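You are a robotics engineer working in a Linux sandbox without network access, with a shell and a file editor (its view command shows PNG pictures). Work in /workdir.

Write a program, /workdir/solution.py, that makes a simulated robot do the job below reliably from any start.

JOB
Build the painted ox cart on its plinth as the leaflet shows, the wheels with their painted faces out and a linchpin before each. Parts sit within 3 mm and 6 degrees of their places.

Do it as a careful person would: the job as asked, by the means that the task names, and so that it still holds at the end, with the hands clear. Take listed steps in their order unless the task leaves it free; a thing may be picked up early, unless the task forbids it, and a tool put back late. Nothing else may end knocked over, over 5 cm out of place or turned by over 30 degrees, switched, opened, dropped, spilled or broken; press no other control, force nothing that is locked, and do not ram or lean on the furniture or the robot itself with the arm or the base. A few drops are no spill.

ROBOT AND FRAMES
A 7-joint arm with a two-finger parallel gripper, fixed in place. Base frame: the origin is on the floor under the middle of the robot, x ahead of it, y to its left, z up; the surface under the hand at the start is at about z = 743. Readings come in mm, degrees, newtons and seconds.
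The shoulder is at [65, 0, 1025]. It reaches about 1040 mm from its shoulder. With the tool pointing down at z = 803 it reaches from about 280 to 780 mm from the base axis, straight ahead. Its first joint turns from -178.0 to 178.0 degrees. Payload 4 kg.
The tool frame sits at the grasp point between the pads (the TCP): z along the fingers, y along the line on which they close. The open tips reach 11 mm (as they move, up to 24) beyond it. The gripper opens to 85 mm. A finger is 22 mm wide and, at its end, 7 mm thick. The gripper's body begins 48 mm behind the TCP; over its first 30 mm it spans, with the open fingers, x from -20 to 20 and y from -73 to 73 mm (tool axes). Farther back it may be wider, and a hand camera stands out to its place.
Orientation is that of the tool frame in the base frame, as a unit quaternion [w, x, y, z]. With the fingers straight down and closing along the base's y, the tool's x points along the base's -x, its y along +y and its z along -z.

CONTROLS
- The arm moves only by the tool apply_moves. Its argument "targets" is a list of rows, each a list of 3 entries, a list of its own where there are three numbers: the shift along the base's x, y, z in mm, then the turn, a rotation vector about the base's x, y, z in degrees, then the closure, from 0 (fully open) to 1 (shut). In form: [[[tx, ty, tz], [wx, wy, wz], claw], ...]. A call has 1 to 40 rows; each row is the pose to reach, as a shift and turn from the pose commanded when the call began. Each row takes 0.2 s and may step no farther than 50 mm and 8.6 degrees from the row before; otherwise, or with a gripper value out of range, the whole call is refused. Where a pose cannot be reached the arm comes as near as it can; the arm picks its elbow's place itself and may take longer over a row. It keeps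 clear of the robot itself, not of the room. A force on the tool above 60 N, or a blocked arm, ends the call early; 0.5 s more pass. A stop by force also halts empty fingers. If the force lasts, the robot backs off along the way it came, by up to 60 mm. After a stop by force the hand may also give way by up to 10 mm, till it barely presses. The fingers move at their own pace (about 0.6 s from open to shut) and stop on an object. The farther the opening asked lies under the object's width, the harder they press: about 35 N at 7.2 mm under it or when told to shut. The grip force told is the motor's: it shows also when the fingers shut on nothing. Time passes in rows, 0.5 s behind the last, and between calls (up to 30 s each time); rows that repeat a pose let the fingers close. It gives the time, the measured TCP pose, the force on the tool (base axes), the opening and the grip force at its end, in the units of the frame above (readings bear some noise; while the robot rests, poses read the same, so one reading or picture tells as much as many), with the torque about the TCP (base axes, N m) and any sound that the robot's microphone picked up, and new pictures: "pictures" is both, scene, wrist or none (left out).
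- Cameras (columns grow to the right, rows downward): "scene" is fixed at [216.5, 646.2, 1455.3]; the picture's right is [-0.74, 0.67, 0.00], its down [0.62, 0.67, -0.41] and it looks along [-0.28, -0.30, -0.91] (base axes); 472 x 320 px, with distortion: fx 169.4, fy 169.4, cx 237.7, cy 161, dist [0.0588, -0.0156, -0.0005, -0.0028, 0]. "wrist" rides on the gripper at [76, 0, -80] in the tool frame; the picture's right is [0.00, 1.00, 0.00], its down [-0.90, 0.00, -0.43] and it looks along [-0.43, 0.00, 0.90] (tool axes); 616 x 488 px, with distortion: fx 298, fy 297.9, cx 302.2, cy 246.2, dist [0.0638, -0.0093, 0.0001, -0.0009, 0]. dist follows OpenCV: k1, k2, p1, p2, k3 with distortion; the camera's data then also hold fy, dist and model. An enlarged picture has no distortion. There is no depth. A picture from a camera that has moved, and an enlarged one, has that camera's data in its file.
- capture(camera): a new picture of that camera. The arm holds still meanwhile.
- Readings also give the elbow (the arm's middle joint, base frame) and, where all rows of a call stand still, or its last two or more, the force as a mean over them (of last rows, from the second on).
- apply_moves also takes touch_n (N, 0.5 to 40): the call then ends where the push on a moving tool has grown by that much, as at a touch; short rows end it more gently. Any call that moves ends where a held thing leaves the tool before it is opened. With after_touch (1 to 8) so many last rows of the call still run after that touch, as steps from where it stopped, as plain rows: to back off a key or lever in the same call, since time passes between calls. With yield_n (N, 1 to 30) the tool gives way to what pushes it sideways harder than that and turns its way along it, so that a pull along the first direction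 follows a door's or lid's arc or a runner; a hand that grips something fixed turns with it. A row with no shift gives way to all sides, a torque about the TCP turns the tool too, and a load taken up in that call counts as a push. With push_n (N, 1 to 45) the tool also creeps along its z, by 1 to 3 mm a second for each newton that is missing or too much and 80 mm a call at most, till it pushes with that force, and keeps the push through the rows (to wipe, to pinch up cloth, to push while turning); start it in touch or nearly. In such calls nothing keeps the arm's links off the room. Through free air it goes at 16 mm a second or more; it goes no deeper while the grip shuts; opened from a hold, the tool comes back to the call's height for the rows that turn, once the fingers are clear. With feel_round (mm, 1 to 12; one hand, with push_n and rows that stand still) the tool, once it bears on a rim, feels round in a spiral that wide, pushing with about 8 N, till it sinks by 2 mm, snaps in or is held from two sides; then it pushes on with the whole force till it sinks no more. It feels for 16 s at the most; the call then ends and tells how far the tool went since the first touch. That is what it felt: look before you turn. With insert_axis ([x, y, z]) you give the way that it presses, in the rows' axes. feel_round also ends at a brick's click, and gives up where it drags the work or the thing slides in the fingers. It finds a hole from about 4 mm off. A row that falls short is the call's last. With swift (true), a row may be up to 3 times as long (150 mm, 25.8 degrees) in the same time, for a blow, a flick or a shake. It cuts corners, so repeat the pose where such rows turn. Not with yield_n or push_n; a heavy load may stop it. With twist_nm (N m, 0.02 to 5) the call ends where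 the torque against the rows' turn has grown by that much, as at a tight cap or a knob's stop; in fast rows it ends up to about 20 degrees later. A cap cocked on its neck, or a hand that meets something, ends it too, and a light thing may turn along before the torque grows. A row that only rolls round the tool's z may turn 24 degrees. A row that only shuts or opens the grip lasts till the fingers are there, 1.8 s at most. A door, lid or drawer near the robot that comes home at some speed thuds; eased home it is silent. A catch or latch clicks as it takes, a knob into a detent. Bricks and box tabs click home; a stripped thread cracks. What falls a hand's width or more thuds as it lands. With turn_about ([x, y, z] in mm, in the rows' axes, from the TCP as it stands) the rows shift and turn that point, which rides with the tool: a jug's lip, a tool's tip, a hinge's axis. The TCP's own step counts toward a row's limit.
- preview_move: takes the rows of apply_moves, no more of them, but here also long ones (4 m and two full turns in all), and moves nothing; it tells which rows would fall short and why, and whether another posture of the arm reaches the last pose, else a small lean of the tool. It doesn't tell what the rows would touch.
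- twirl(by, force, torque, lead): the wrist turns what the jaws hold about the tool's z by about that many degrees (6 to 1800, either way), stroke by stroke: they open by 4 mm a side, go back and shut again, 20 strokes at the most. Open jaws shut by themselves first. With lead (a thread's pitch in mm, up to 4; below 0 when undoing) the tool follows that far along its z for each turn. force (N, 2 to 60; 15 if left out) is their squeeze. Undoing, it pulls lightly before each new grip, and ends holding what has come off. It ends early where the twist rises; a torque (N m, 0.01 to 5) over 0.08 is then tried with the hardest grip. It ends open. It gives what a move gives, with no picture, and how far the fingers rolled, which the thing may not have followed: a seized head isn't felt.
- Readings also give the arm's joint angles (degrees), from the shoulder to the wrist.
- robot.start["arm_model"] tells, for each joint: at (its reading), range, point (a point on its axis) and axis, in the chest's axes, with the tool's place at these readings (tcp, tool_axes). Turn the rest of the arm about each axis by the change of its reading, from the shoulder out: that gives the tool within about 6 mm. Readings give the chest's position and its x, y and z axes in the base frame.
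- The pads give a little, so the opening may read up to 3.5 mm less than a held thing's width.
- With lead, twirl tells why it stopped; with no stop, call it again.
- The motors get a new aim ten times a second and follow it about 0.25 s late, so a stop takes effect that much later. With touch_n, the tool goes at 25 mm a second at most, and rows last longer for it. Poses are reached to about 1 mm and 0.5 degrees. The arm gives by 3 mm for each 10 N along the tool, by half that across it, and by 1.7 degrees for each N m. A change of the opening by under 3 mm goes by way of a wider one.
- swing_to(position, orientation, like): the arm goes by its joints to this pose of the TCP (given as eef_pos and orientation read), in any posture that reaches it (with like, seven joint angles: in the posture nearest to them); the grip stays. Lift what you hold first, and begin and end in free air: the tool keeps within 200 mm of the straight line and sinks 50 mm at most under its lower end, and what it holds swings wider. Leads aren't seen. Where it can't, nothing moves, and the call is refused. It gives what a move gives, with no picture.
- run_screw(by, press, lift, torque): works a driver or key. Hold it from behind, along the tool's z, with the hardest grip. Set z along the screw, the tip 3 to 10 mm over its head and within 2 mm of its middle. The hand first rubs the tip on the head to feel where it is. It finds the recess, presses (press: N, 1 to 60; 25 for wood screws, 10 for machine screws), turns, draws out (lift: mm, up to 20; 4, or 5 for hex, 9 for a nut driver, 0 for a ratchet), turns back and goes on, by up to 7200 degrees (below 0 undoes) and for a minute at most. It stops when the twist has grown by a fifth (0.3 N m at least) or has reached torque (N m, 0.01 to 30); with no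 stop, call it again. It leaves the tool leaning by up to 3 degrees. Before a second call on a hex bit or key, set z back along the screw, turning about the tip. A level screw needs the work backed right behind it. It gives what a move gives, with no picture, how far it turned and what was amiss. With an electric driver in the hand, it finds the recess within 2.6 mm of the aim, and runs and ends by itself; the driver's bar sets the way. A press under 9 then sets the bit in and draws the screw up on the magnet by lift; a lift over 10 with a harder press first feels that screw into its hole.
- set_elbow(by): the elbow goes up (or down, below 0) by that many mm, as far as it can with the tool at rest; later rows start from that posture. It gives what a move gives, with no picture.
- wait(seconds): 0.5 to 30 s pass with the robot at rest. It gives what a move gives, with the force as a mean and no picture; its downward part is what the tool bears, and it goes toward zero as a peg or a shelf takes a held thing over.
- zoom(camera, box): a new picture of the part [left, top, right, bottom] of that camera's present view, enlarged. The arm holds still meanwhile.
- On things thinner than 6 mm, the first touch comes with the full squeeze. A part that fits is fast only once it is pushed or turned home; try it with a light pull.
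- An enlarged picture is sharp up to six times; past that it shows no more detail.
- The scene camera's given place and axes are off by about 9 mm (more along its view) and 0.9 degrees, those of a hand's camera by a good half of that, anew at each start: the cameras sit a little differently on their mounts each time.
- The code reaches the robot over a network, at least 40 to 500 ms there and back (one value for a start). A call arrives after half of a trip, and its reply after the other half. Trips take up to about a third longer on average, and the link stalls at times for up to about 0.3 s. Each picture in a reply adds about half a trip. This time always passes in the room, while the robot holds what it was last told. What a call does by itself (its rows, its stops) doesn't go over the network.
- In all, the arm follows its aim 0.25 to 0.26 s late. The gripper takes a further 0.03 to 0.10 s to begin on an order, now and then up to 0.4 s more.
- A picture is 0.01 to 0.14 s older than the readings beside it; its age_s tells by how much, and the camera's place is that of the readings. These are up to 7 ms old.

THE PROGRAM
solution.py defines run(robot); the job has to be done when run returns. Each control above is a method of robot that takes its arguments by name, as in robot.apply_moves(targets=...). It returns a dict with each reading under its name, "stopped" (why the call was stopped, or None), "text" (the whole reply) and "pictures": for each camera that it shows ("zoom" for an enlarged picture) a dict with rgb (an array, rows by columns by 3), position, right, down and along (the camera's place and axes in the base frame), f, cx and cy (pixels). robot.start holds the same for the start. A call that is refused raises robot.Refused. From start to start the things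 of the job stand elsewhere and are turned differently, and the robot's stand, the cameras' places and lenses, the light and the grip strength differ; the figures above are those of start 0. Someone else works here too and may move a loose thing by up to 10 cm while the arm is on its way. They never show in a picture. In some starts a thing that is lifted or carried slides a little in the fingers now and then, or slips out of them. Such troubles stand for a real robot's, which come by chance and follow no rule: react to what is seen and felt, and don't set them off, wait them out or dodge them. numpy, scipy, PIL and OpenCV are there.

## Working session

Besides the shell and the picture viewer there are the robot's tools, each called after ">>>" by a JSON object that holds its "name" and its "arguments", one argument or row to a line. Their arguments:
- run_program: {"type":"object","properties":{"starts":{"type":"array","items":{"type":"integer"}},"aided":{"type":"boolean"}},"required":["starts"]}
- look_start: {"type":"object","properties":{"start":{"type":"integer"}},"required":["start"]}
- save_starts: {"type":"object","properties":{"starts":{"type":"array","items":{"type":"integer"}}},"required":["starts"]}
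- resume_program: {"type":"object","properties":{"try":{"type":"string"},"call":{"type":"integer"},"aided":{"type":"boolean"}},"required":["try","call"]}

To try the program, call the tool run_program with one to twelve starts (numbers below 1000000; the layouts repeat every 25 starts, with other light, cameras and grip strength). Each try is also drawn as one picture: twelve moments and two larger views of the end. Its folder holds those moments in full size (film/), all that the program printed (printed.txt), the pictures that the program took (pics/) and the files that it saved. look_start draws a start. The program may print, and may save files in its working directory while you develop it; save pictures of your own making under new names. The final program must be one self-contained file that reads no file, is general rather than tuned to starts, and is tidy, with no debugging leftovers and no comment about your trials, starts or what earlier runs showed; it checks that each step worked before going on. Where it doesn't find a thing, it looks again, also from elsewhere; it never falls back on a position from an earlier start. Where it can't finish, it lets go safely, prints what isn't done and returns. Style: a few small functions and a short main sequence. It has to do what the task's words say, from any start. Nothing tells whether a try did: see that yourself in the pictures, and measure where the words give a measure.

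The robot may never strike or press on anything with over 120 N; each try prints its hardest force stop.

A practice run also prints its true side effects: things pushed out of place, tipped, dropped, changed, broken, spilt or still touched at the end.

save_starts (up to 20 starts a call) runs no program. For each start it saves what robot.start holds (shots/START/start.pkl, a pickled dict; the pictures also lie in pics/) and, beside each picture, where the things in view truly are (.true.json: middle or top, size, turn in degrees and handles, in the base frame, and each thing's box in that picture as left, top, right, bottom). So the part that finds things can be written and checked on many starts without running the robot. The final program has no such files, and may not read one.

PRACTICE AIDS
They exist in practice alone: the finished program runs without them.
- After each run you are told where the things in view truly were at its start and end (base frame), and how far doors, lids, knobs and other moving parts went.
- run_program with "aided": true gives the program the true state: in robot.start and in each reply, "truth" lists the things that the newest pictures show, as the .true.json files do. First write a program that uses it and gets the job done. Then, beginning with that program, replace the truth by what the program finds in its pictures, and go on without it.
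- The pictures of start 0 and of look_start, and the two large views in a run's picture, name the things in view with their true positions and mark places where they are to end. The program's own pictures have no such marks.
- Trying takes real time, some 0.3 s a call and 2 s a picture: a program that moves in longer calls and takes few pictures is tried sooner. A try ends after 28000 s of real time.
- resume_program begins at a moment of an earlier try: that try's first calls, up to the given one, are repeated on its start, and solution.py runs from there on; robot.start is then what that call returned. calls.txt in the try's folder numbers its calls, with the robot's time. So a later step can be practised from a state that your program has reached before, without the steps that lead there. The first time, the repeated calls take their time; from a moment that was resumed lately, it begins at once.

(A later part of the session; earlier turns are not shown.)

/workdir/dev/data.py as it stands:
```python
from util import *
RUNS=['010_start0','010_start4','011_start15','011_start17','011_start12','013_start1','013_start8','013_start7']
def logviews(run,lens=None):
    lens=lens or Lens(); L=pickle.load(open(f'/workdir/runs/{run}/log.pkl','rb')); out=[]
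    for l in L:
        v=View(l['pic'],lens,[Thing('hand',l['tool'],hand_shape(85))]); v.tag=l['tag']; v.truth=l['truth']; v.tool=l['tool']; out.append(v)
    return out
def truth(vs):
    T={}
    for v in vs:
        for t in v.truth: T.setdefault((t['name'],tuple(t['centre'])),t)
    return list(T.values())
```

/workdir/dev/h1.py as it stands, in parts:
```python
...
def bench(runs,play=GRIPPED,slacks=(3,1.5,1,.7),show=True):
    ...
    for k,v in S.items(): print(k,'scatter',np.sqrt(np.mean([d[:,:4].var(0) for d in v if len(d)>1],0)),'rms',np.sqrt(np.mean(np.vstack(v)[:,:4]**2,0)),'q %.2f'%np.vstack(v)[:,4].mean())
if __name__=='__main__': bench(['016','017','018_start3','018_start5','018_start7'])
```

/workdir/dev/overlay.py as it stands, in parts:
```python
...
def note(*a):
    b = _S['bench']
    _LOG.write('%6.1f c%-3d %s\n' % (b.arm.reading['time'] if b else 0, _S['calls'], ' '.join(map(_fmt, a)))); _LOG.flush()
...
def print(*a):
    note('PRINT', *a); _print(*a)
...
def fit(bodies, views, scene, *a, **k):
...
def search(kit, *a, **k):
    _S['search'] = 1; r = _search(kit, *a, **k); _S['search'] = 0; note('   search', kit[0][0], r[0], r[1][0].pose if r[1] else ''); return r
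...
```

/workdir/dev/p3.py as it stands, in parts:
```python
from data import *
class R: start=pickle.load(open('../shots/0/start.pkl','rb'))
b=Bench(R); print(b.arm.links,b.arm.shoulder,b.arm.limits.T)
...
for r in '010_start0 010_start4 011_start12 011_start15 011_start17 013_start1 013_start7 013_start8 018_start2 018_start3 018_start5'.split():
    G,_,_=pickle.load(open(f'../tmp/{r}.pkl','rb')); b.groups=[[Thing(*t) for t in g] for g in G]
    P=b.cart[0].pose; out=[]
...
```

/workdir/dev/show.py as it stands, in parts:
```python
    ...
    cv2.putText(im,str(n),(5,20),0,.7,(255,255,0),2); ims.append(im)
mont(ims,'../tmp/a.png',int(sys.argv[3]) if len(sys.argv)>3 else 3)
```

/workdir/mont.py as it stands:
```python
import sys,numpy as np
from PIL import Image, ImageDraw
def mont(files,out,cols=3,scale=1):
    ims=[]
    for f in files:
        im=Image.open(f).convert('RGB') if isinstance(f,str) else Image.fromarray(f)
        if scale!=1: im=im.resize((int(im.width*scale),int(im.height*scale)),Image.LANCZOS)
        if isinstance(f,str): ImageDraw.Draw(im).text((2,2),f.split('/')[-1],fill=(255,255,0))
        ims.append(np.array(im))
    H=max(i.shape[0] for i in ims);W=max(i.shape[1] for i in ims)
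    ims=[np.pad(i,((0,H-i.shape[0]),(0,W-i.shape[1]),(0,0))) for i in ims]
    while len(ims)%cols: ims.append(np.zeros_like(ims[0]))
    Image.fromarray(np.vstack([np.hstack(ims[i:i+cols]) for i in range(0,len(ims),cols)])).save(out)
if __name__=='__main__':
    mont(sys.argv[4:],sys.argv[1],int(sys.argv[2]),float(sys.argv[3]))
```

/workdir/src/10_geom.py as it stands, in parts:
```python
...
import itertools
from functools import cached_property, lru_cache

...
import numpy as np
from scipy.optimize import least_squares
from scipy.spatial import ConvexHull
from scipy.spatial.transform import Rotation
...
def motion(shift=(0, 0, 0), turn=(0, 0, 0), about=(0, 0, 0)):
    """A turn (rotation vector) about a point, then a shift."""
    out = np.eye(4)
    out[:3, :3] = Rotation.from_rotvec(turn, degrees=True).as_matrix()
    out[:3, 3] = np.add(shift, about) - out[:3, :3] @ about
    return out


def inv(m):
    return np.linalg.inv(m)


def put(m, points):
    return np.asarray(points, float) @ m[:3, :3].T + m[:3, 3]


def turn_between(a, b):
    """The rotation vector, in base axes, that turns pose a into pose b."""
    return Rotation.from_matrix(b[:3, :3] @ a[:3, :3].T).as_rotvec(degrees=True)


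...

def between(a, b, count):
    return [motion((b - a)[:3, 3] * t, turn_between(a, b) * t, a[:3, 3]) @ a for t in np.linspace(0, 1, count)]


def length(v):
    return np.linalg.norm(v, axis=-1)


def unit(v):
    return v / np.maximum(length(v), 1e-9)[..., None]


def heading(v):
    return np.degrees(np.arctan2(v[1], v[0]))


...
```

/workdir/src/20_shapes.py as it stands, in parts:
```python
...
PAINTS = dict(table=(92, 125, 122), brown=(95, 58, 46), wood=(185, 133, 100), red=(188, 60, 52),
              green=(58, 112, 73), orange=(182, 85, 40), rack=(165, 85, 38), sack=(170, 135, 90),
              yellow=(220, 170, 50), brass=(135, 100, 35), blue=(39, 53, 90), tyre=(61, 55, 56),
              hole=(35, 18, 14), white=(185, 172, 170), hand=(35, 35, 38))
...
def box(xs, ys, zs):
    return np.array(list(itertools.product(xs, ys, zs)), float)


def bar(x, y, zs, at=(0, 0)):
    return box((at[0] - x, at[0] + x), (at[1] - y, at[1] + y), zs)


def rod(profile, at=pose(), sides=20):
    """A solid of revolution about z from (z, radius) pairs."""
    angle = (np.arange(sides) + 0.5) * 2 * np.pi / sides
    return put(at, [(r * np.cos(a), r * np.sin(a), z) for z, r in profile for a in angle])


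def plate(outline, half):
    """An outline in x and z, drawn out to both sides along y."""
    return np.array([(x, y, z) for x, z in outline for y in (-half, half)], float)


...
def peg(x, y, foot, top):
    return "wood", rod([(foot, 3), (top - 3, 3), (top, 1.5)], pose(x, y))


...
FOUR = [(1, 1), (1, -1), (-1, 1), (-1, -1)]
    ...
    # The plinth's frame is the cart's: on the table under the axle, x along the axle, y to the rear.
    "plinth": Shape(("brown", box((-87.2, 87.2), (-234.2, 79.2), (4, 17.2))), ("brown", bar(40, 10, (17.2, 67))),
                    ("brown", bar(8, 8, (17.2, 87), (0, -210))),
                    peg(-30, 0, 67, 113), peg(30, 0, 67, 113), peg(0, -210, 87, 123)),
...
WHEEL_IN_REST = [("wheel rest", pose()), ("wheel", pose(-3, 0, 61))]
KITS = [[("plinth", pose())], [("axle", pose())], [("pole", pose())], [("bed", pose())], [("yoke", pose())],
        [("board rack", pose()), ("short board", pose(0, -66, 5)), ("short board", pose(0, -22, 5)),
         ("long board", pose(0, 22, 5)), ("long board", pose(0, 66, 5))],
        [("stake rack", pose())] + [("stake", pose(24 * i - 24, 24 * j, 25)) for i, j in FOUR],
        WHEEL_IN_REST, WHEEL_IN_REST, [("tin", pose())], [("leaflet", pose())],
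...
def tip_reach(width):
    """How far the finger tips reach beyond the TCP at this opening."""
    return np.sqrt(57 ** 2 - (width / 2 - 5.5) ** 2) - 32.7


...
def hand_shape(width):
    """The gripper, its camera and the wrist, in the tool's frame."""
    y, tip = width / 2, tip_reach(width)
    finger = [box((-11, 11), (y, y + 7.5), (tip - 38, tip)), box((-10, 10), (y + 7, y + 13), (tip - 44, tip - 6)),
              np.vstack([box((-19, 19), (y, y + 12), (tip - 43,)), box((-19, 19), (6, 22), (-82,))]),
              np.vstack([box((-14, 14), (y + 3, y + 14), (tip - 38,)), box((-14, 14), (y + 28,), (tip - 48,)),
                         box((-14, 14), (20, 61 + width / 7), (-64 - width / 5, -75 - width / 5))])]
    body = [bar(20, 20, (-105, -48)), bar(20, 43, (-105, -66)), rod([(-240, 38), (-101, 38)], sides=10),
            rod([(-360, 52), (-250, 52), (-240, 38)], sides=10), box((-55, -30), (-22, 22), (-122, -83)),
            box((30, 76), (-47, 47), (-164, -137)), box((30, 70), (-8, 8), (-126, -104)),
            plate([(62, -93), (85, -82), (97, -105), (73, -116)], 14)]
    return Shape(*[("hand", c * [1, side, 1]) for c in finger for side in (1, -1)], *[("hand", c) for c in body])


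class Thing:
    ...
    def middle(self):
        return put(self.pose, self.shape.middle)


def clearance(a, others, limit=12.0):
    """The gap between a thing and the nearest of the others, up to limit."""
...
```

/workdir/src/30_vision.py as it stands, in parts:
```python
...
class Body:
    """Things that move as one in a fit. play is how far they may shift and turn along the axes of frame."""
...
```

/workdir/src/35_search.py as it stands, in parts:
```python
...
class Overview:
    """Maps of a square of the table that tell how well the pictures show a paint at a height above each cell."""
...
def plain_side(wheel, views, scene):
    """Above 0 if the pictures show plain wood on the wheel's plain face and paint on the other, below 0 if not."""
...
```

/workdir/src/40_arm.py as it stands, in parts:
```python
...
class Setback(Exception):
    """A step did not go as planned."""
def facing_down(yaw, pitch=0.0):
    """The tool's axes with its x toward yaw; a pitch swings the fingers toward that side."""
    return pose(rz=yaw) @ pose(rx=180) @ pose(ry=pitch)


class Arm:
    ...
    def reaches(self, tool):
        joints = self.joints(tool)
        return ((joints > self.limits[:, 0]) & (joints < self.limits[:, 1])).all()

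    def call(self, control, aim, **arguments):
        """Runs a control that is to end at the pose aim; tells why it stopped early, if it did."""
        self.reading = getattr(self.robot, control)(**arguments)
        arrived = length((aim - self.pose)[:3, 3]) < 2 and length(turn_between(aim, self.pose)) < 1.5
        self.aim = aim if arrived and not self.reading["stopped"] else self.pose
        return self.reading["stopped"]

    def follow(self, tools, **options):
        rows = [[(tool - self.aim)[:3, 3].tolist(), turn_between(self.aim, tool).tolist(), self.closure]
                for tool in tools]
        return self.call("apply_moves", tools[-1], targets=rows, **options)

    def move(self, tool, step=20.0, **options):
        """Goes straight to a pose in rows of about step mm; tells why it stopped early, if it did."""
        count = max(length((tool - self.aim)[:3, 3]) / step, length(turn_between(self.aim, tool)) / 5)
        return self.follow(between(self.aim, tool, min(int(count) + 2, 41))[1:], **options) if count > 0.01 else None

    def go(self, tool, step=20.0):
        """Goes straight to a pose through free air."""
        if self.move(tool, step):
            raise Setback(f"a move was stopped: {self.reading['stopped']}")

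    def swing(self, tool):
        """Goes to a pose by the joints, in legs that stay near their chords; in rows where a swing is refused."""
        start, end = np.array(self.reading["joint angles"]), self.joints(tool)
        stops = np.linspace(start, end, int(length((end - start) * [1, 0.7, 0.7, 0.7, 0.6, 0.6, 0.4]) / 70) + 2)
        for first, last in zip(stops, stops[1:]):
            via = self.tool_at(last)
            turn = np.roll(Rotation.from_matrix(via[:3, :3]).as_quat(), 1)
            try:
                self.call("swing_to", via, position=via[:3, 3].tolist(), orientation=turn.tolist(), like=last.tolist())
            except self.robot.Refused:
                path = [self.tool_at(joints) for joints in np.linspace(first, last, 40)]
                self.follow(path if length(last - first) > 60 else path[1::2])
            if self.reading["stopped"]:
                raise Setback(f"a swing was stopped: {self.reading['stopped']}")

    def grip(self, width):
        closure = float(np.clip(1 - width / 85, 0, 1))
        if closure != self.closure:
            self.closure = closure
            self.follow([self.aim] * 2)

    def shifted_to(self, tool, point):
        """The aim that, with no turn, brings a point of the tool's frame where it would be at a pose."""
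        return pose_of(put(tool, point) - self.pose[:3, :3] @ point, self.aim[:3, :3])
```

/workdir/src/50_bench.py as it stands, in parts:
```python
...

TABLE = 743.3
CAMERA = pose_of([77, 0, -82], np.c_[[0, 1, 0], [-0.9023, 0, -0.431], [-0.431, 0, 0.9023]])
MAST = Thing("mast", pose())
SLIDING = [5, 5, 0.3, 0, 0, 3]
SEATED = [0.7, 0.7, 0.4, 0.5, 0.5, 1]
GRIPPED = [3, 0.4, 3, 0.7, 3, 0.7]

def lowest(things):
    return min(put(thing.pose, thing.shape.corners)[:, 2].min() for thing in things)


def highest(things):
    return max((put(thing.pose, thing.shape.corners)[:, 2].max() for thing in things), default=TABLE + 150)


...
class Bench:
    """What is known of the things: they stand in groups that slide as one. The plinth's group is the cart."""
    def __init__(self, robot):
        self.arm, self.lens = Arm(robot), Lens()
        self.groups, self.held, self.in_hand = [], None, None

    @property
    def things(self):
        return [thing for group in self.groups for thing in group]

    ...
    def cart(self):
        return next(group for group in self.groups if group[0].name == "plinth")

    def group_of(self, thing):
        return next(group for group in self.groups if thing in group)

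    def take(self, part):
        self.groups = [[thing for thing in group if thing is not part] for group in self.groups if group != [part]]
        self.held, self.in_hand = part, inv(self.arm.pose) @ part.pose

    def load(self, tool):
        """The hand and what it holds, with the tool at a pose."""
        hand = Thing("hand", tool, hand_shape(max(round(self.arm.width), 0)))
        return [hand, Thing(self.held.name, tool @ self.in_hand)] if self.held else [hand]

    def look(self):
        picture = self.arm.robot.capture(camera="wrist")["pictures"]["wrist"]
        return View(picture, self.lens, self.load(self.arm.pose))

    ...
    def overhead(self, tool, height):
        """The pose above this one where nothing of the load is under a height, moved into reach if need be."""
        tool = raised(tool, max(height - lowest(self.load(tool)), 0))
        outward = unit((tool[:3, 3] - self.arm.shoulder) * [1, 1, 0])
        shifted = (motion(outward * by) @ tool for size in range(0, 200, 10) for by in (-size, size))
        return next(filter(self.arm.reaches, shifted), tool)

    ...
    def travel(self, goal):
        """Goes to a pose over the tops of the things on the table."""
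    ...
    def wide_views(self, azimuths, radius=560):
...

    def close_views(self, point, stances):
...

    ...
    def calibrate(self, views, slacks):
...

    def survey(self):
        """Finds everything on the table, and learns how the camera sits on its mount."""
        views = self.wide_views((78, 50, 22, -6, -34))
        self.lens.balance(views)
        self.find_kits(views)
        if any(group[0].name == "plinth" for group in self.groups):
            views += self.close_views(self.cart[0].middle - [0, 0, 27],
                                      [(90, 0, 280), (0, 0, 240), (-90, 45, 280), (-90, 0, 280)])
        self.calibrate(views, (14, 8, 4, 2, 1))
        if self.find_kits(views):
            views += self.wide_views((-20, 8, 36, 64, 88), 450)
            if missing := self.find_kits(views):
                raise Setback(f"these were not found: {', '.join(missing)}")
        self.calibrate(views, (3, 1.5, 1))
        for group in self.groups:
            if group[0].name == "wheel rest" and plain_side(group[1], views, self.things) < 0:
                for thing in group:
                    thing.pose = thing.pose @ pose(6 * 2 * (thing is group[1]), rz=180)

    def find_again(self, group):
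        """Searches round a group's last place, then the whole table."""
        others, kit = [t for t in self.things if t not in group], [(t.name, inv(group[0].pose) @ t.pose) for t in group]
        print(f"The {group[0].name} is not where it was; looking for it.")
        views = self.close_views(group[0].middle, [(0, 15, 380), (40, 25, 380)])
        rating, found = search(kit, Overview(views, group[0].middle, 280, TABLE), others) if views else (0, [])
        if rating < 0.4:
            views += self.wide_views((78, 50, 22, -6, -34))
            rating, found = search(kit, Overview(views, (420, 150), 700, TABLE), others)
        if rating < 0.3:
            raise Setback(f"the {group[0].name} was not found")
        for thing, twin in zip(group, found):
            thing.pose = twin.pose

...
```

```bash
cd /workdir && mkdir -p old && cp -r src old/src_v1 && python - <<'EOF'
import re
p='src/10_geom.py'; s=open(p).read()
s=s.replace('''def between(a, b, count):
    return [motion((b - a)[:3, 3] * t, turn_between(a, b) * t, a[:3, 3]) @ a for t in np.linspace(0, 1, count)]
''','''def part_way(a, b, share):
    return motion((b - a)[:3, 3] * share, turn_between(a, b) * share, a[:3, 3]) @ a


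def between(a, b, count):
    return [part_way(a, b, share) for share in np.linspace(0, 1, count)]
''')
open(p,'w').write(s)
p='src/20_shapes.py'; s=open(p).read()
s=s.replace('(-234.2, 79.2), (4, 17.2))), ("brown", bar(40, 10, (17.2, 67))),','(-234.2, 79.2), (4, 18))), ("brown", bar(40, 10, (18, 67))),')
s=s.replace('bar(8, 8, (17.2, 87), (0, -210))','bar(8, 8, (18, 87), (0, -210))')
s=s.replace('''    """The gripper, its camera and the wrist, in the tool's frame."""''','''    """The gripper, and with some margin its camera and the wrist, in the tool's frame."""''')
s=s.replace('''rod([(-240, 38), (-101, 38)], sides=10),
            rod([(-360, 52), (-250, 52), (-240, 38)], sides=10), box((-55, -30), (-22, 22), (-122, -83)),
            box((30, 76), (-47, 47), (-164, -137)), box((30, 70), (-8, 8), (-126, -104)),
            plate([(62, -93), (85, -82), (97, -105), (73, -116)], 14)]''','''rod([(-240, 43), (-98, 43)], sides=10),
            rod([(-360, 60), (-250, 60), (-230, 43)], sides=10), box((-60, -30), (-26, 26), (-126, -79)),
            box((30, 81), (-52, 52), (-168, -133)), box((30, 70), (-12, 12), (-130, -100)),
            plate([(56, -91), (87, -76), (103, -107), (71, -122)], 19)]''')
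open(p,'w').write(s)
p='src/40_arm.py'; s=open(p).read()
a=s.index('    def call(self'); b=s.index('    def follow(')
s=s[:a]+'''    def call(self, control, aim, **arguments):
        """Runs a control that is to end at the pose aim; tells why it stopped early, if it did."""
        self.reading = getattr(self.robot, control)(**arguments)
        stop, line = self.reading["stopped"], (aim - self.aim)[:3, 3]
        if stop and "row's line" in stop:
            aim = part_way(self.aim, aim, np.clip(line @ (self.pose - self.aim)[:3, 3] / (line @ line + 1e-9), 0, 1))
        elif stop or length((aim - self.pose)[:3, 3]) > 5 or length(turn_between(aim, self.pose)) > 2:
            aim = self.pose
        self.aim = aim
        return stop

'''+s[b:]
s=s.replace('''    def swing(self, tool):''','''    def probe(self, tool, step=3.0, force=4.0):
        """Goes slowly toward a pose; tells whether it touched something first."""
        return bool(self.move(tool, step, touch_n=force))

    def feel_for_hole(self, way):
        """Pushes lightly one way and feels round until what is held sinks in."""
        self.follow([self.aim] * 2, push_n=2.5, feel_round=3, insert_axis=way.tolist())

    def swing(self, tool):''')
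s=s.replace('''    def grip(self, width):
        closure''','''    def grip(self, width):
        closure''')
open(p,'w').write(s)
EOF
grep -o "stopped in row [0-9]*: the force on the tool changed.*" runs/0*/log.txt runs/0*/printed.txt | awk '{print length($0), $0}' | sort -n | tail -1 | cut -c1-300; grep -rh "row's line" runs/*/*.txt | head -2 | cut -c1-400
```

```text
174 runs/016_start15/log.txt:stopped in row 27: the force on the tool changed by as much as was asked; the commanded pose now lies on the row's line, as far along as the tool got
 172.4 c74     . apply (27, [-0.0, 0.1, -40.3], 1.0) {'touch_n': 6} [464.5 -81.6 862.6 | -179.7 -0.5 5.7] e [1.4 0.  4. ] w16.1 F [2.0, 0.7, 0.0] stopped in row 27: the force on the tool changed by as much as was asked; the commanded pose now lies on the row's line, as far along as the tool got
 172.4 c74       TEXT time: 172.4 / eef_pos: [464.5, -81.6, 862.6] / orientation: [-0.003, 0.999, 0.05, 0.004] / ft_force: [2.0, 0.7, 0.0] / ft_torque: [0.0, -0.15, 0.02] / gripper_width: 16.1 / grasp_force: 42.8 / joint angles: [-11.9, 27.3, 0.0, 108.8, -0.5, 43.6, 18.1] / elbow: [249.1, -47.7, 1397.8] / joints allow a turn about the tool's z of: [260.0, -220.0] / chest position: [0.2, -0.1, 1024
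```

```bash
cd /workdir && cat > src/60_plan.py <<'EOF'
# ---------------------------------------------------------------- grips and seats

class Kind:
    """How a part may be gripped, how it may lie on the table, and how it goes home.

    The twins are the turns that leave the part the same. It goes home over a depth, the way that its own axes give,
    and it is the point lead that has to be in line.
    """

    def __init__(self, spots, twins, lying, depth, way=(0, 0, -1), lead=(0, 0, 0)):
        self.spots, self.twins, self.lying = spots, twins, lying
        self.depth, self.way, self.lead = depth, np.array(way), np.array(lead)


def turns(step, axis="rz"):
    return [pose(**{axis: angle}) for angle in range(0, 360, step)]


def across(width, frames, cost=0.0, sides=turns(180)):
    """Spots to grip, the better first: the pads close along each frame's y, on a width."""
    return [(width, cost + 0.4 * rank, frame @ side) for rank, frame in enumerate(frames) for side in sides]


def board_spots(*xs):
    return across(5, [pose(x, 0, 51 - abs(x) / 5) for x in xs]) + across(61, [pose(z=30.5, rx=90)], 6)


UPRIGHT, ON_SIDE = pose(), pose(rx=90)
KINDS = {
    "plinth": Kind(across(16, [pose(0, -210, 80, rz=90)]), [], [UPRIGHT], 0),
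    "axle": Kind(across(20, [pose(x, 0, 14) for x in (0, 25, -25)])
                 + across(13, [pose(x, 0, 10, rx=roll) for roll in (90, 78, 102) for x in (72, -72)], 6),
                 turns(180), [UPRIGHT, ON_SIDE], 46),
    "pole": Kind(across(16, [pose(0, y, 7, rz=90 * np.sign(y)) for y in (55, 45, 20, -45, -20, -60)], 0, [pose()])
                 + across(14, [pose(0, y, 7, rx=90) for y in (20, -20, -50)], 6),
                 [pose(), pose(z=14, ry=180)], [UPRIGHT, pose(ry=90)], 40, lead=(0, 82.5, 7)),
    "bed": Kind(across(40, [pose(0, y, 29, rz=90) for y in (0, 25, -25)]), turns(180), [UPRIGHT], 12),
    "wheel": Kind(across(12, [pose(6, 0, 51, rz=90)]) + across(26, [pose(16)], 6, turns(30, "rx")),
                  turns(15, "rx"), [UPRIGHT, pose(ry=-90), pose(ry=90)], 38, way=(-1, 0, 0)),
    "linchpin": Kind(across(12, [pose(z=z) for z in (12, 9, 15)]) + across(38, [pose(z=1, rx=90)], 6),
                     turns(15), [pose(ry=90)], 18, lead=(0, 0, -16)),
    "stake": Kind(across(18, [pose(z=43)], 0, turns(90)), turns(90), [ON_SIDE], 14, lead=(0, 0, -14)),
    "long board": Kind(board_spots(0, 20, -20), turns(180), [ON_SIDE], 60),
    "short board": Kind(board_spots(0, 10, -10), turns(180), [ON_SIDE], 60),
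    "yoke": Kind(across(16, [pose(z=17)]) + across(14, [pose(x, 0, 16.8, rx=90) for x in (35, -35)], 6),
                 turns(180), [UPRIGHT, ON_SIDE], 22),
}

# The leaflet's steps: a part, the part that it sits on, and its seat there.
STEPS = [("axle", "plinth", pose(z=66.8)), ("pole", "axle", pose(0, -82.5, 20)), ("bed", "plinth", pose(z=100.8)),
         *[("wheel", "axle", side @ pose(58.5, 0, 9.7)) for side in turns(180)],
         *[("linchpin", "axle", side @ pose(84, 0, 16.5)) for side in turns(180)],
         *[("stake", "bed", pose(45 * i, 69 * j, 16)) for i, j in FOUR],
         *[("long board", "bed", side @ pose(45, 0, 16, rz=90)) for side in turns(180)],
         *[("short board", "bed", side @ pose(0, 69, 16)) for side in turns(180)],
         ("yoke", "plinth", pose(0, -210, 94.8))]


class Seat:
    """A place for a part: a pose on a host (None: on the table), which it reaches over a depth along a way."""

    def __init__(self, host, at, depth, way=(0, 0, -1), lead=(0, 0, 0), twin=pose(), cost=0.0):
        self.host, self.at, self.twin, self.cost = host, at, twin, cost
        self.depth, self.own_way, self.lead = depth, np.array(way), np.array(lead)

    @property
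    def frame(self):
        return self.host.pose if self.host else np.eye(4)

    @property
    def way(self):
        return self.frame[:3, :3] @ self.own_way

    def pose(self, out=0.0):
        """The part's pose on the seat, or a distance before it."""
        return self.frame @ motion(-out * self.own_way) @ self.at @ self.twin


class PoleSeat(Seat):
    """The pole lies in the axle's notch and points at the plinth's front peg."""

    def __init__(self, plinth, *args, **options):
        super().__init__(*args, **options)
        self.plinth = plinth

    @property
    def frame(self):
        peg_in_host = put(inv(self.host.pose) @ self.plinth.pose, [0, -210, 0])
        return self.host.pose @ pose(rz=heading(peg_in_host) + 90)


def seats_for(bench, name, host_name, at):
    """A step's seat, once for each of the part's twins."""
    kind, host = KINDS[name], next(thing for thing in bench.cart if thing.name == host_name)
    make = partial(PoleSeat, bench.cart[0]) if name == "pole" else Seat
    return [make(host, at, kind.depth, at[:3, :3] @ kind.way, kind.lead, twin) for twin in kind.twins]


class Grip:
    """A way to take a part: hold is the tool's pose on it, once the pads have tipped the part by slant."""

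    def __init__(self, part, hold, slant, width, cost):
        self.part, self.hold, self.slant, self.width, self.cost = part, hold, slant, width, cost
        self.opening = None

    @property
    def tool(self):
        return self.part.pose @ self.slant @ self.hold


def lean_of(tool):
    return np.degrees(np.arccos(np.clip(-tool[2, 2], -1, 1)))


def strain(arm, tool):
    """What a pose costs: a lean, a stretched arm and a far turn of the first joint count against it."""
    joints = arm.joints(tool)
    return (lean_of(tool) / 25) ** 2 + (max(35 - joints[3], 0) / 12) ** 2 + (max(joints[0] - 92, 0) / 6) ** 2


def withdrawn(tool, by):
    """The pose after sliding off what lies between the pads: upward, or backward if one pad is under it."""
    upward = unit([0, 0, 1] - tool[2, 1] * tool[:3, 1])
    return motion(by * (upward if abs(tool[2, 1]) < 0.6 else -tool[:3, 2])) @ tool


def room_for(tool, width, things):
    """What it costs that the hand is cramped at a pose, and the best of a few openings for it."""
    best = (np.inf, 0)
    for gap, price in ((8, 0), (5, 0.3), (3, 1.5)):
        opening = min(width + 2 * gap, 85)
        hands = [Thing("hand", withdrawn(tool, by), hand_shape(opening)) for by in (0, 12, 30, 60)]
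        room = min(clearance(hand, [MAST, *things], 5) for hand in hands) if lowest(hands[:1]) > TABLE else 0
        if room > 1.2:
            best = min(best, (price + (5 - room) ** 2 / 4, opening))
        if room > 2.9:
            break
    return best


def pads_on(spot, width, floor):
    """How far the tool stands back from a spot so that the finger tips clear the floor, and how deep they bite."""
    room = spot[2, 3] - floor - 1.6 - (width / 2 + 12) * abs(spot[2, 1])
    bite = min(8, room / (abs(spot[2, 0]) - spot[2, 2]))
    inset = min(11, (room + bite * spot[2, 2]) / max(abs(spot[2, 0]), 1e-3))
    return pose(x=(11 - inset) * np.sign(spot[2, 0]), z=bite - tip_reach(width)), bite


def grips_on(arm, part):
    """The grips within reach on a part as it lies. A part too far out is tipped toward the robot as the pads close."""
    floor = lowest([part])
    for (width, cost, frame), pitch in itertools.product(KINDS[part.name].spots, range(-180, 180, 10)):
        spot = part.pose @ frame @ facing_down(0, pitch)
        if lean_of(spot) > 62:
            continue
        pivot = np.r_[spot[:2, 3], floor if width < 6 else spot[2, 3]]
        for tilt in sorted(range(-21, 22, 3), key=abs):
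            tip = motion(turn=tilt * unit(np.cross([0, 0, 1], spot[:3, 1])), about=pivot)
            back, bite = pads_on(tip @ spot, width, floor)
            tool = tip @ spot @ back
            if bite > 2.2 and arm.reaches(tool) and arm.reaches(withdrawn(tool, 25)):
                yield Grip(part, inv(part.pose) @ spot @ back, inv(part.pose) @ tip @ part.pose, width,
                           cost + strain(arm, tool) + (tilt / 3) ** 2 + max(4.5 - bite, 0) ** 2 / 4)
                break


def choose_seat(bench, hold, width, seats, limit=np.inf):
    """The cheapest of the seats for a part held so: its cost, the seat (or None) and the opening to let go with."""
    arm, options, best = bench.arm, [], (limit, None, 0)
    for seat in seats:
        home = seat.pose() @ hold
        if lean_of(home) < 95 and seat.cost + (lean_of(home) / 25) ** 2 < limit and arm.reaches(home):
            if arm.reaches(seat.pose(seat.depth + 12) @ hold):
                options.append((seat.cost + strain(arm, home), seat, home))
    for cost, seat, home in sorted(options, key=lambda option: option[0]):
        if cost < best[0]:
            price, opening = room_for(home, width, bench.things)
            if cost + price < best[0]:
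                best = (cost + price, seat, opening)
    return best


def choose_grip(bench, parts, seats=None):
    """The cheapest grip on one of the parts that (if seats are given) can bring it to one of them, or None."""
    best, limit = None, np.inf
    for grip in sorted((grip for part in parts for grip in grips_on(bench.arm, part)), key=lambda grip: grip.cost):
        if seats is not None and grip.cost < limit:
            cost, seat, _ = choose_seat(bench, grip.hold, grip.width, seats, limit - grip.cost)
            grip.cost += cost if seat else np.inf
        if grip.cost < limit - 0.01:
            price, grip.opening = room_for(grip.tool, grip.width, [t for t in bench.things if t is not grip.part])
            grip.cost += price
            if grip.cost < limit:
                best, limit = grip, grip.cost
    return best


def lying_kit(name, turn):
    """A part alone, in one of its ways to lie, with its middle over the origin."""
    thing = Thing(name, turn)
    return [(name, motion(-np.r_[thing.middle[:2], lowest([thing])]) @ turn)]


def rests_for(bench, name):
    """Places to set a part down and take a new grip: free slots of the rack for a board, else a free spot."""
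    if "board" in name:
        rack, *boards = next(group for group in bench.groups if group[0].name == "board rack")
        slots = [at for _, at in BOARD_SLOTS if all(length((rack.pose @ at - b.pose)[:3, 3]) > 30 for b in boards)]
        on_end = lying_kit(name, pose(ry=90))[0][1]
        return [Seat(rack, slot @ side @ stand, 12) for slot in slots for side in turns(180)
                for stand in [on_end] + [UPRIGHT] * (name == "short board" or slot[1, 3] > 0)]
    spot, (_, stand) = bench.free_spot(), *lying_kit(name, KINDS[name].lying[0])
    return [Seat(None, motion(spot) @ turn @ stand, 0) for turn in turns(30) if name != "wheel"]


def detours_for(bench, name, seats):
    """The rests from where a part can be brought to one of the seats, once for each of its twins."""
    detours = []
    for rest in rests_for(bench, name):
        if clearance(Thing(name, rest.pose(20)), bench.things) > 5:
            if grip := choose_grip(bench, [Thing(name, rest.pose())], seats):
                detours += [Seat(rest.host, rest.at, rest.depth, twin=twin, cost=grip.cost) for twin in KINDS[name].twins]
    return detours


EOF
python - <<'EOF'
p='/workdir/src/10_geom.py'; s=open(p).read()
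s=s.replace('cached_property, lru_cache','cached_property, lru_cache, partial'); open(p,'w').write(s)
p='/workdir/src/20_shapes.py'; s=open(p).read()
s=s.replace('''KITS = [[("plinth", pose())], [("axle", pose())], [("pole", pose())], [("bed", pose())], [("yoke", pose())],
        [("board rack", pose()), ("short board", pose(0, -66, 5)), ("short board", pose(0, -22, 5)),
         ("long board", pose(0, 22, 5)), ("long board", pose(0, 66, 5))],
''','''BOARD_SLOTS = [("short board" if y < 0 else "long board", pose(0, y, 5)) for y in (-66, -22, 22, 66)]
KITS = [[("plinth", pose())], [("axle", pose())], [("pole", pose())], [("bed", pose())], [("yoke", pose())],
        [("board rack", pose()), *BOARD_SLOTS],
'''); open(p,'w').write(s)
p='/workdir/src/50_bench.py'; s=open(p).read()
s=s.replace('TABLE = 743.3','TABLE = 743.5').replace('SLIDING = [5, 5, 0.3, 0, 0, 3]','SLIDING = [5, 5, 0, 0, 0, 3]').replace('SEATED = [0.7, 0.7, 0.4, 0.5, 0.5, 1]','SEATED = [0.5, 0.5, 0, 0, 0, 0.7]')
s=s.replace('''        self.groups, self.held, self.in_hand = [], None, None
''','''        self.table, self.groups, self.area = TABLE, [], None
        self.held, self.in_hand, self.held_width = None, None, None
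''')
s=s.replace('''    def take(self, part):
        self.groups = [[thing for thing in group if thing is not part] for group in self.groups if group != [part]]
        self.held, self.in_hand = part, inv(self.arm.pose) @ part.pose
''','''    def set_apart(self, part):
        """Takes a part out of its group."""
        self.groups = [[thing for thing in group if thing is not part] for group in self.groups if group != [part]]

    def free_spot(self):
        """A spot at a handy distance, among the places where things stood at the start, that is far from them now."""
        spots = np.mgrid[-200:900:20, -600:900:20].reshape(2, -1).T
        spots = spots[(spots @ self.area[:, :2].T + self.area[:, 2] < -60).all(1)]
        taken = np.vstack([put(thing.pose, thing.shape.sparse)[:, :2] for thing in self.things])
        room = cKDTree(taken).query(spots)[0]
        far = np.abs(length(spots - self.arm.shoulder[:2]) - 520)
        return np.r_[spots[np.argmax(np.minimum(room, 180) - far ** 2 / 600)], self.table]
''')
s=s.replace('''        self.calibrate(views, (3, 1.5, 1))
        for group in self.groups:
            if group[0].name == "wheel rest" and plain_side(group[1], views, self.things) < 0:
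                for thing in group:
                    thing.pose = thing.pose @ pose(6 * 2 * (thing is group[1]), rz=180)
''','''        self.calibrate(views, (3, 1.5, 1))
        self.table = np.median([lowest(group) for group in self.groups if group[0].name in KINDS])
        self.area = ConvexHull(np.vstack([put(t.pose, t.shape.corners)[:, :2] for t in self.things])).equations
        for group in self.groups:
            self.settle(group, views)

    def settle(self, group, views):
        """Sets a group that was just found on the table's top, and a wheel in its rest the right way round."""
        sink = motion([0, 0, self.table - lowest(group)])
        for thing in group:
            thing.pose = sink @ thing.pose
        if group[0].name == "wheel rest" and group[1:] and plain_side(group[1], views, self.things) < 0:
            group[1].pose = group[1].pose @ pose(12, rz=180)
''')
a=s.index('    def find_again(')
s=s[:a]+'''    def find_again(self, group, around):
        """Searches for a group round a point, then on the whole table. A lone part may lie in any of its ways."""
        name, others = group[0].name, [thing for thing in self.things if thing not in group]
        print(f"Looking for the {name}.")
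        kits = [[(thing.name, inv(group[0].pose) @ thing.pose) for thing in group]]
        if len(group) == 1 and name in KINDS:
            kits = [lying_kit(name, turn) for turn in KINDS[name].lying]

        def best_in(centre, half):
            overview = Overview(views, centre, half, self.table)
            return max((search(kit, overview, others) for kit in kits), key=lambda entry: entry[0])

        views = self.close_views(np.r_[around[:2], self.table], [(0, 15, 380), (40, 25, 380)])
        rating, found = best_in(around, 280) if views else (0, [])
        if rating < 0.4:
            views += self.wide_views((78, 50, 22, -6, -34))
            rating, found = best_in((420, 150), 700)
        if rating < 0.3:
            raise Setback(f"the {name} was not found")
        for thing, twin in zip(group, found):
            thing.pose = twin.pose
        self.settle(group, views)

    def track(self, group, views):
        """Fits a group to the pictures; tells whether the last of them has it there, or shows too little of it."""
        trial = Body([Thing(thing.name, thing.pose) for thing in group], SLIDING)
        fit([trial], views[-1:], [thing for thing in self.things if thing not in group] + trial.things)
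        if trial.quality < 0.35:
            return trial.seen < 20
        change = trial.things[0].pose @ inv(group[0].pose)
        if length(trial.moved[:2]) > 1.5:
            del views[:-1]
        for thing in group:
            thing.pose = change @ thing.pose
        if views[1:]:
            fit([Body(group, SLIDING)], views, self.things, (2, 1))
        return True

    def track_held(self, view, others=(), play=GRIPPED):
        """Fits the held part to a picture, from where it was and from other guesses; farther off if those fail."""
        tool, part = view.riders[0].pose, view.riders[1]
        pads = pose(z=tip_reach(self.held_width) - 6)

        def attempt(in_hand, handicap=0.0):
            part.pose = tool @ in_hand
            quality = fit([Body([part], play, tool @ pads)], [view], self.things, (4, 2, 1, 0.7))
            return quality - handicap, inv(tool) @ part.pose

        results = [attempt(guess) for guess in (self.in_hand, *others)]
        if max(quality for quality, _ in results) < 0.5:
            slides = [pose(ry=turn) for turn in (-24, -12, 12, 24)] + [pose(x=-7), pose(x=7), pose(z=7)]
            results += [attempt(pads @ slide @ inv(pads) @ self.in_hand, 0.15) for slide in slides]
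        quality, in_hand = max(results, key=lambda result: result[0])
        if quality > 0.3:
            self.in_hand = in_hand
        part.pose = tool @ self.in_hand


'''
open(p,'w').write(s)
p='/workdir/src/10_geom.py'; s=open(p).read()
s=s.replace('from scipy.optimize import least_squares\n','').replace('import ConvexHull','import ConvexHull, cKDTree'); open(p,'w').write(s)
p='/workdir/src/20_shapes.py'; s=open(p).read()
s=s.replace('(-234.2, 79.2), (4, 18))), ','(-234.2, 79.2), (4, 18))), ("brown", box((-80, 80), (-227, 72), (0, 4))),\n                    '); open(p,'w').write(s)
EOF
grep -n "least_squares" src/*; sed -n '/"plinth": Shape/,/peg(-30/p' src/20_shapes.py
```

```text
    "plinth": Shape(("brown", box((-87.2, 87.2), (-234.2, 79.2), (4, 18))), ("brown", box((-80, 80), (-227, 72), (0, 4))),
                    ("brown", bar(40, 10, (18, 67))),
                    ("brown", bar(8, 8, (18, 87), (0, -210))),
                    peg(-30, 0, 67, 113), peg(30, 0, 67, 113), peg(0, -210, 87, 123)),
```

```bash
cd /workdir && python - <<'EOF'
p='/workdir/src/20_shapes.py'; s=open(p).read()
s=s.replace('("brown", box((-80, 80), (-227, 72), (0, 4))),\n                    ("brown", bar(40, 10, (18, 67))),\n                    ("brown", bar(8, 8, (18, 87), (0, -210))),','("brown", bar(40, 10, (0, 67))),\n                    ("brown", bar(8, 8, (0, 87), (0, -210))),'); open(p,'w').write(s)
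EOF
cat > src/70_build.py <<'EOF'
# ---------------------------------------------------------------- building

def watch(bench, thing, views):
    """Adds a picture to the views; fits what is held, and a thing with its group. A group that is gone is sought."""
    views.append(bench.look())
    if bench.held:
        bench.track_held(views[-1])
    if thing:
        group = bench.group_of(thing)
        if not bench.track(group, views):
            bench.find_again(group, thing.middle)
            raise Setback(f"the {group[0].name} was not where it had been")
        if thing is not group[0]:
            fit([Body([thing], SEATED)], views[-2:], bench.things, (1.5, 1, 0.7))


def let_go(bench, opening, top):
    """Opens the fingers, slides them off and rises over a height."""
    arm, bench.held = bench.arm, None
    arm.grip(opening)
    arm.probe(withdrawn(arm.aim, 25), 4, 8)
    arm.go(bench.overhead(arm.aim, top + 30))


def grasp(bench, grip):
    """Comes down on a part, looking at it on the way, and shuts the fingers on it."""
    arm, part, views = bench.arm, grip.part, []
    top = highest([part])
    above = top + 8 - lowest([Thing("hand", grip.tool, hand_shape(grip.opening))])
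    arm.grip(grip.opening)
    bench.travel(bench.overhead(grip.tool, top + 70))
    watch(bench, part, views)
    arm.go(withdrawn(grip.tool, above))
    watch(bench, part, views)
    arm.go(withdrawn(grip.tool, above - 4))
    if not arm.probe(grip.tool) or length((grip.tool - arm.pose)[:3, 3]) < 2.5:
        arm.grip(0)
        if -4 < arm.width - grip.width < 6:
            return
    let_go(bench, grip.opening, top)
    raise Setback(f"the fingers did not get hold of the {part.name}")


def fetch(bench, grip):
    """Picks a part up and sees how it sits in the fingers. Gives the seat that it came from."""
    arm, part, base = bench.arm, grip.part, bench.group_of(grip.part)[0]
    grasp(bench, grip)
    origin = Seat(None, part.pose, 0) if base is part else Seat(base, inv(base.pose) @ part.pose, 20)
    untipped = inv(arm.pose) @ part.pose
    bench.set_apart(part)
    bench.held, bench.in_hand, bench.held_width = part, inv(grip.hold), grip.width
    arm.go(withdrawn(arm.aim, 25), step=4)
    arm.go(bench.overhead(arm.aim, TABLE + 50))
    if length(turn_between(untipped, bench.in_hand)) > 2:
        bench.track_held(bench.look(), between(bench.in_hand, untipped, 4)[1:], SKEWED)
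    return origin


def offset_to(bench, seat):
    """How far the held part still has to go to a seat, and the shift that would bring it in line."""
    miss = put(seat.pose(), seat.lead) - put(bench.arm.pose @ bench.in_hand, seat.lead)
    return miss @ seat.way, miss - (miss @ seat.way) * seat.way


def line_up(bench, seat, out, aside=(0, 0, 0)):
    """Brings the held part to a distance before its seat."""
    arm, tool = bench.arm, motion(aside) @ seat.pose(out) @ inv(bench.in_hand)
    if length(turn_between(arm.pose, tool)) < 0.6:
        tool = arm.shifted_to(tool, put(bench.in_hand, seat.lead))
    arm.go(tool)


def insert(bench, seat):
    """Feeds the held part home. Where it catches, the hand feels for the way in, looks, and lines it up again."""
    arm, out, aside = bench.arm, seat.depth + 3, np.zeros(3)
    for _ in range(7):
        line_up(bench, seat, out, aside)
        arm.probe(motion((out + 2.5) * seat.way) @ arm.aim, step=1.3, force=3)
        caught_at, _ = offset_to(bench, seat)
        if caught_at > 2:
            arm.feel_for_hole(seat.way)
        watch(bench, seat.host, [])
        gap, miss = offset_to(bench, seat)
        note("gap", caught_at, gap, inv(seat.pose()) @ arm.pose @ bench.in_hand)
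        if gap < 2 and length(miss) < 3:
            return
        out, aside = max(gap, 0) + 2.5, -miss * (gap < caught_at - 2)
        if length(miss) > 3:
            break
    arm.probe(motion((gap - seat.depth - 10) * seat.way) @ arm.aim, force=15)
    raise Setback(f"the {bench.held.name} does not go home")


def confirm(bench, part, seat):
    """Tells whether the pictures show a part, just let go, on its seat; if in doubt, from more sides."""
    views = [bench.look()]
    for stances in ([], [(40, 10, 230), (-40, 10, 230)]):
        views += bench.close_views(part.middle, stances)
        bench.track(bench.group_of(seat.host), views[-1:])
        quality = fit([Body([part], SETTLING)], views, bench.things, (4, 2, 1))
        error = length(put(part.pose, part.shape.corners) - put(seat.pose(), part.shape.corners)).max()
        note("confirm", quality, error, inv(seat.pose()) @ part.pose)
        if quality > 0.3 and error < 4:
            return True
    return False


def deliver(bench, seat, opening):
    """Carries the held part to a seat, looking at it on the way, sets it there and lets go."""
    arm, part, views = bench.arm, bench.held, []
    top = highest(bench.group_of(seat.host)) if seat.host else TABLE + 30
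    near = seat.pose(seat.depth + 12) @ inv(bench.in_hand)
    aside = near[:3, 1] * [1, 1, 0] * np.sign(near[:3, 1] @ (arm.shoulder - near[:3, 3])) * 70
    bench.travel(bench.overhead(motion(aside) @ near, top + 25))
    watch(bench, seat.host, views)
    arm.go(bench.overhead(seat.pose(seat.depth + 12) @ inv(bench.in_hand), top + 15))
    for out in (12, 5):
        line_up(bench, seat, seat.depth + out)
        watch(bench, seat.host, views)
    insert(bench, seat)
    part.pose = arm.pose @ bench.in_hand
    bench.groups.append([part])
    let_go(bench, opening, highest([part]))
    if seat.host:
        if not confirm(bench, part, seat):
            raise Setback(f"the {part.name} did not stay on its seat")
        bench.set_apart(part)
        bench.group_of(seat.host).append(part)
        part.pose = seat.frame @ seat.at


def draw_plinth_nearer(bench):
    """Slides the plinth by its front post a little toward the robot, where there is room."""
    arm, cart = bench.arm, bench.cart
    others = [MAST, *(thing for thing in bench.things if thing not in cart)]
    inward = unit((arm.shoulder - cart[0].middle) * [1, 1, 0])
    for size, turn in itertools.product((44, 34, 24), (0, 20, -20, 40, -40)):
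        shift = put(pose(rz=turn), size * inward)
        if all(clearance(Thing(thing.name, motion(shift * share) @ thing.pose), others) > 4
               for thing in cart for share in (0.5, 1)) and (grip := choose_grip(bench, cart[:1])):
            grasp(bench, grip)
            arm.go(motion(shift) @ arm.aim, step=3)
            for thing in cart:
                thing.pose = motion(shift) @ thing.pose
            let_go(bench, grip.opening, highest(cart))
            return watch(bench, cart[0], [])


def plan(bench, name, seats):
    """A grip on a loose part of this name and where to take it: to the seats, or to a rest for a better grip."""
    parts = [thing for thing in bench.things if thing.name == name and thing not in bench.cart]
    grip = choose_grip(bench, parts, seats)
    if not grip and not bench.drawn and length((seats[0].pose()[:3, 3] - bench.arm.shoulder)[:2]) > 690:
        draw_plinth_nearer(bench)
        bench.drawn, grip = True, choose_grip(bench, parts, seats)
    if not grip:
        seats = detours_for(bench, name, seats)
        grip = choose_grip(bench, parts, seats)
    if not grip:
        raise Setback(f"there is no grip that brings the {name} to its seat")
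    note("plan", name, grip.cost, grip.tool, grip.width, grip.opening, grip.slant)
    return grip, seats


def recover(bench):
    """After a setback: a part that has left the fingers is looked for."""
    arm = bench.arm
    arm.follow([arm.aim] * 3)
    if bench.held and arm.width < 1.2:
        part, bench.held = bench.held, None
        note("DROPPED", part.name)
        bench.find_again([part], arm.pose[:3, 3])
        bench.groups.append([part])


def mount(bench, name, host_name, at):
    """Does one step of the leaflet."""
    seats = seats_for(bench, name, host_name, at)
    for _ in range(8):
        try:
            if not bench.held:
                grip, targets = plan(bench, name, seats)
                origin = fetch(bench, grip)
            _, seat, opening = choose_seat(bench, inv(bench.in_hand), grip.width, targets)
            deliver(bench, seat or origin, opening or grip.opening)
            if seat in seats:
                return
        except Setback as setback:
            print(f"Setback: {setback}.")
            recover(bench)
    raise Setback(f"the {name} could not be seated")


def run(robot):
    bench = Bench(robot)
    bench.survey()
    for step in STEPS:
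        mount(bench, *step)
EOF
python - <<'EOF'
p='/workdir/src/50_bench.py'; s=open(p).read()
s=s.replace('GRIPPED = [3, 0.4, 3, 0.7, 3, 0.7]','SETTLING = [1.5, 1.5, 1.5, 1, 1, 2]\nGRIPPED = [3, 0.4, 3, 0.7, 3, 0.7]\nSKEWED = [3, 1.5, 3, 4, 3, 1.5]')
s=s.replace('self.table, self.groups, self.area = TABLE, [], None','self.table, self.groups, self.area, self.drawn = TABLE, [], None, False')
open(p,'w').write(s)
EOF
cat > dev/p1.py <<'EOF'
from data import *
import util
util.note=lambda *a:None
class R: start=pickle.load(open('../shots/0/start.pkl','rb'))
def mk(r):
    G,_,_=pickle.load(open(f'../tmp/{r}.pkl','rb')); b=Bench(R); b.groups=[[Thing(*t) for t in g] for g in G]
    for g in b.groups:
        m=motion([0,0,TABLE-lowest(g)])
        for t in g: t.pose=m@t.pose
    b.area=ConvexHull(np.vstack([put(t.pose,t.shape.corners)[:,:2] for t in b.things])).equations
    return b
def fake_draw(b):
    util.grasp=lambda b,g:None; b.arm.go=lambda *a,**k:None; util.let_go=lambda *a:None; util.watch=lambda *a:None
fake=lambda:0
def do(b,name,hn,at,thr=4):
    seats=seats_for(b,name,hn,at); fake_draw(b)
    for k in range(3):
        t0=time.time(); p0=b.cart[0].pose
        try: g,T=plan(b,name,seats)
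        except Setback: print('  ',name,'NONE %.1f'%(time.time()-t0)); part=[t for t in b.things if t.name==name and t not in b.cart][0]; break
        part=g.part; tool=g.tool; b.set_apart(part); c,seat,op=choose_seat(b,g.hold,g.width,T)
        mv=length((b.cart[0].pose-p0)[:3,3])
        if g.cost>thr or time.time()-t0>4 or mv or seat not in seats: print('  ',name,'%.1f'%g.cost,'lean %d %d'%(lean_of(tool),lean_of(seat.pose()@g.hold)),'w',g.width,g.opening,op,'cam',int(np.sign(tool[2,0])),'tilt %d'%length(turn_between(np.eye(4),g.slant)),'t%.0f'%(time.time()-t0),'DRAW %d'%mv if mv else '','' if seat in seats else 'DETOUR')
        if seat in seats: break
        part.pose=seat.pose()
        if seat.host: b.group_of(seat.host).append(part)
        else: b.groups.append([part])
    b.set_apart(part); part.pose=seats[0].frame@at; b.cart.append(part)
if __name__=='__main__':
  for r in sys.argv[1:] or RUNS:
    b=mk(r); print(r)
    for st in STEPS: do(b,*st)
EOF
cd dev; (python p1.py 010_start0 010_start4 011_start12 011_start15 011_start17 > /tmp/o1 2>&1 &  python p1.py 013_start1 013_start8 018_start2 018_start3 018_start5 > /tmp/o2 2>&1; wait); cat /tmp/o1 /tmp/o2 | cut -c1-150
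```

```text
010_start0
   linchpin 7.3 lean 40 50 w 12 28 28 cam 1 tilt 0 t7  
   linchpin 22.1 lean 19 90 w 38 48 54 cam 1 tilt 0 t25  
   yoke 25.9 lean 15 0 w 16 32 32 cam 1 tilt 15 t0  
010_start4
   linchpin 7.7 lean 29 59 w 12 28 28 cam -1 tilt 0 t13  
   linchpin 21.5 lean 20 90 w 38 54 54 cam 1 tilt 0 t22  
   long board 4.2 lean 6 0 w 5 21 21 cam -1 tilt 6 t1  
   long board 16.5 lean 12 0 w 5 21 21 cam 1 tilt 12 t0  
011_start12
   linchpin 7.2 lean 40 50 w 12 28 28 cam 1 tilt 0 t4  
   linchpin 11.3 lean 9 80 w 12 28 28 cam -1 tilt 0 t2  
   yoke 5.5 lean 6 0 w 16 32 32 cam 1 tilt 6 t0  
011_start15
   axle 7.7 lean 20 20 w 20 36 36 cam -1 tilt 6 t0  
   linchpin 8.1 lean 30 59 w 12 28 28 cam -1 tilt 0 t14  
   linchpin 10.8 lean 10 80 w 12 28 28 cam -1 tilt 0 t2  
011_start17
   bed 50.5 lean 23 9 w 40 56 56 cam 1 tilt 20 t0  
   linchpin 9.3 lean 40 50 w 12 28 22 cam -1 tilt 0 t36  
   linchpin 8.8 lean 19 70 w 12 28 28 cam 1 tilt 0 t8  
   short board 0.7 lean 9 10 w 5 21 21 cam -1 tilt 0 t0 DRAW 43 
013_start1
   linchpin 7.3 lean 39 50 w 12 28 28 cam -1 tilt 0 t4  
   linchpin 14.2 lean 0 0 w 38 54 54 cam 1 tilt 0 t42  DETOUR
   linchpin 7.1 lean 39 50 w 12 28 28 cam -1 tilt 0 t2  
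013_start8
   linchpin 9.6 lean 39 50 w 12 28 22 cam -1 tilt 0 t28  
   linchpin 8.1 lean 30 59 w 12 28 28 cam 1 tilt 0 t8  
   short board NONE 7.3
   yoke 31.2 lean 33 30 w 16 32 32 cam 1 tilt 14 t0  
018_start2
   linchpin 9.7 lean 19 70 w 12 28 28 cam 1 tilt 0 t12  
   linchpin 8.8 lean 20 19 w 12 28 28 cam 1 tilt 0 t46  DETOUR
   linchpin 7.1 lean 39 50 w 12 28 28 cam -1 tilt 0 t1  
018_start3
   linchpin 13.1 lean 19 70 w 12 28 22 cam -1 tilt 0 t13  
   linchpin NONE 82.0
   short board NONE 5.9
   yoke 51.9 lean 23 9 w 16 32 32 cam 1 tilt 21 t1  
018_start5
   linchpin 8.8 lean 19 70 w 12 28 28 cam 1 tilt 0 t13  
   linchpin 19.3 lean 9 90 w 38 54 54 cam 1 tilt 0 t27  
   yoke 0.3 lean 0 0 w 16 32 32 cam 0 tilt 0 t1 DRAW 43 
```

```bash
cd /workdir/dev && cat > map.py <<'EOF'
from p1 import *
def plot(b,extra=()):
    im=np.full((560,480,3),235,np.uint8); f=lambda p:np.int32(np.c_[(p[:,0]+150)*.4,(850-p[:,1])*.4])
    for t in sorted([MAST,*b.things,*extra],key=lambda t:highest([t])):
        for paint,c in t.shape.solids: cv2.fillConvexPoly(im,cv2.convexHull(f(put(t.pose,c))),PAINTS[paint])
    c=tuple(f(np.array([[60,0]]))[0].tolist()); cv2.circle(im,c,288,(0,0,255),1); cv2.circle(im,c,20,(0,0,0),1)
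    return im
if __name__=='__main__': mont([plot(mk(r)) for r in sys.argv[1:]],'../tmp/a.png',3)
EOF
python map.py 018_start3 013_start8 010_start0
```

```text
(no output)
```

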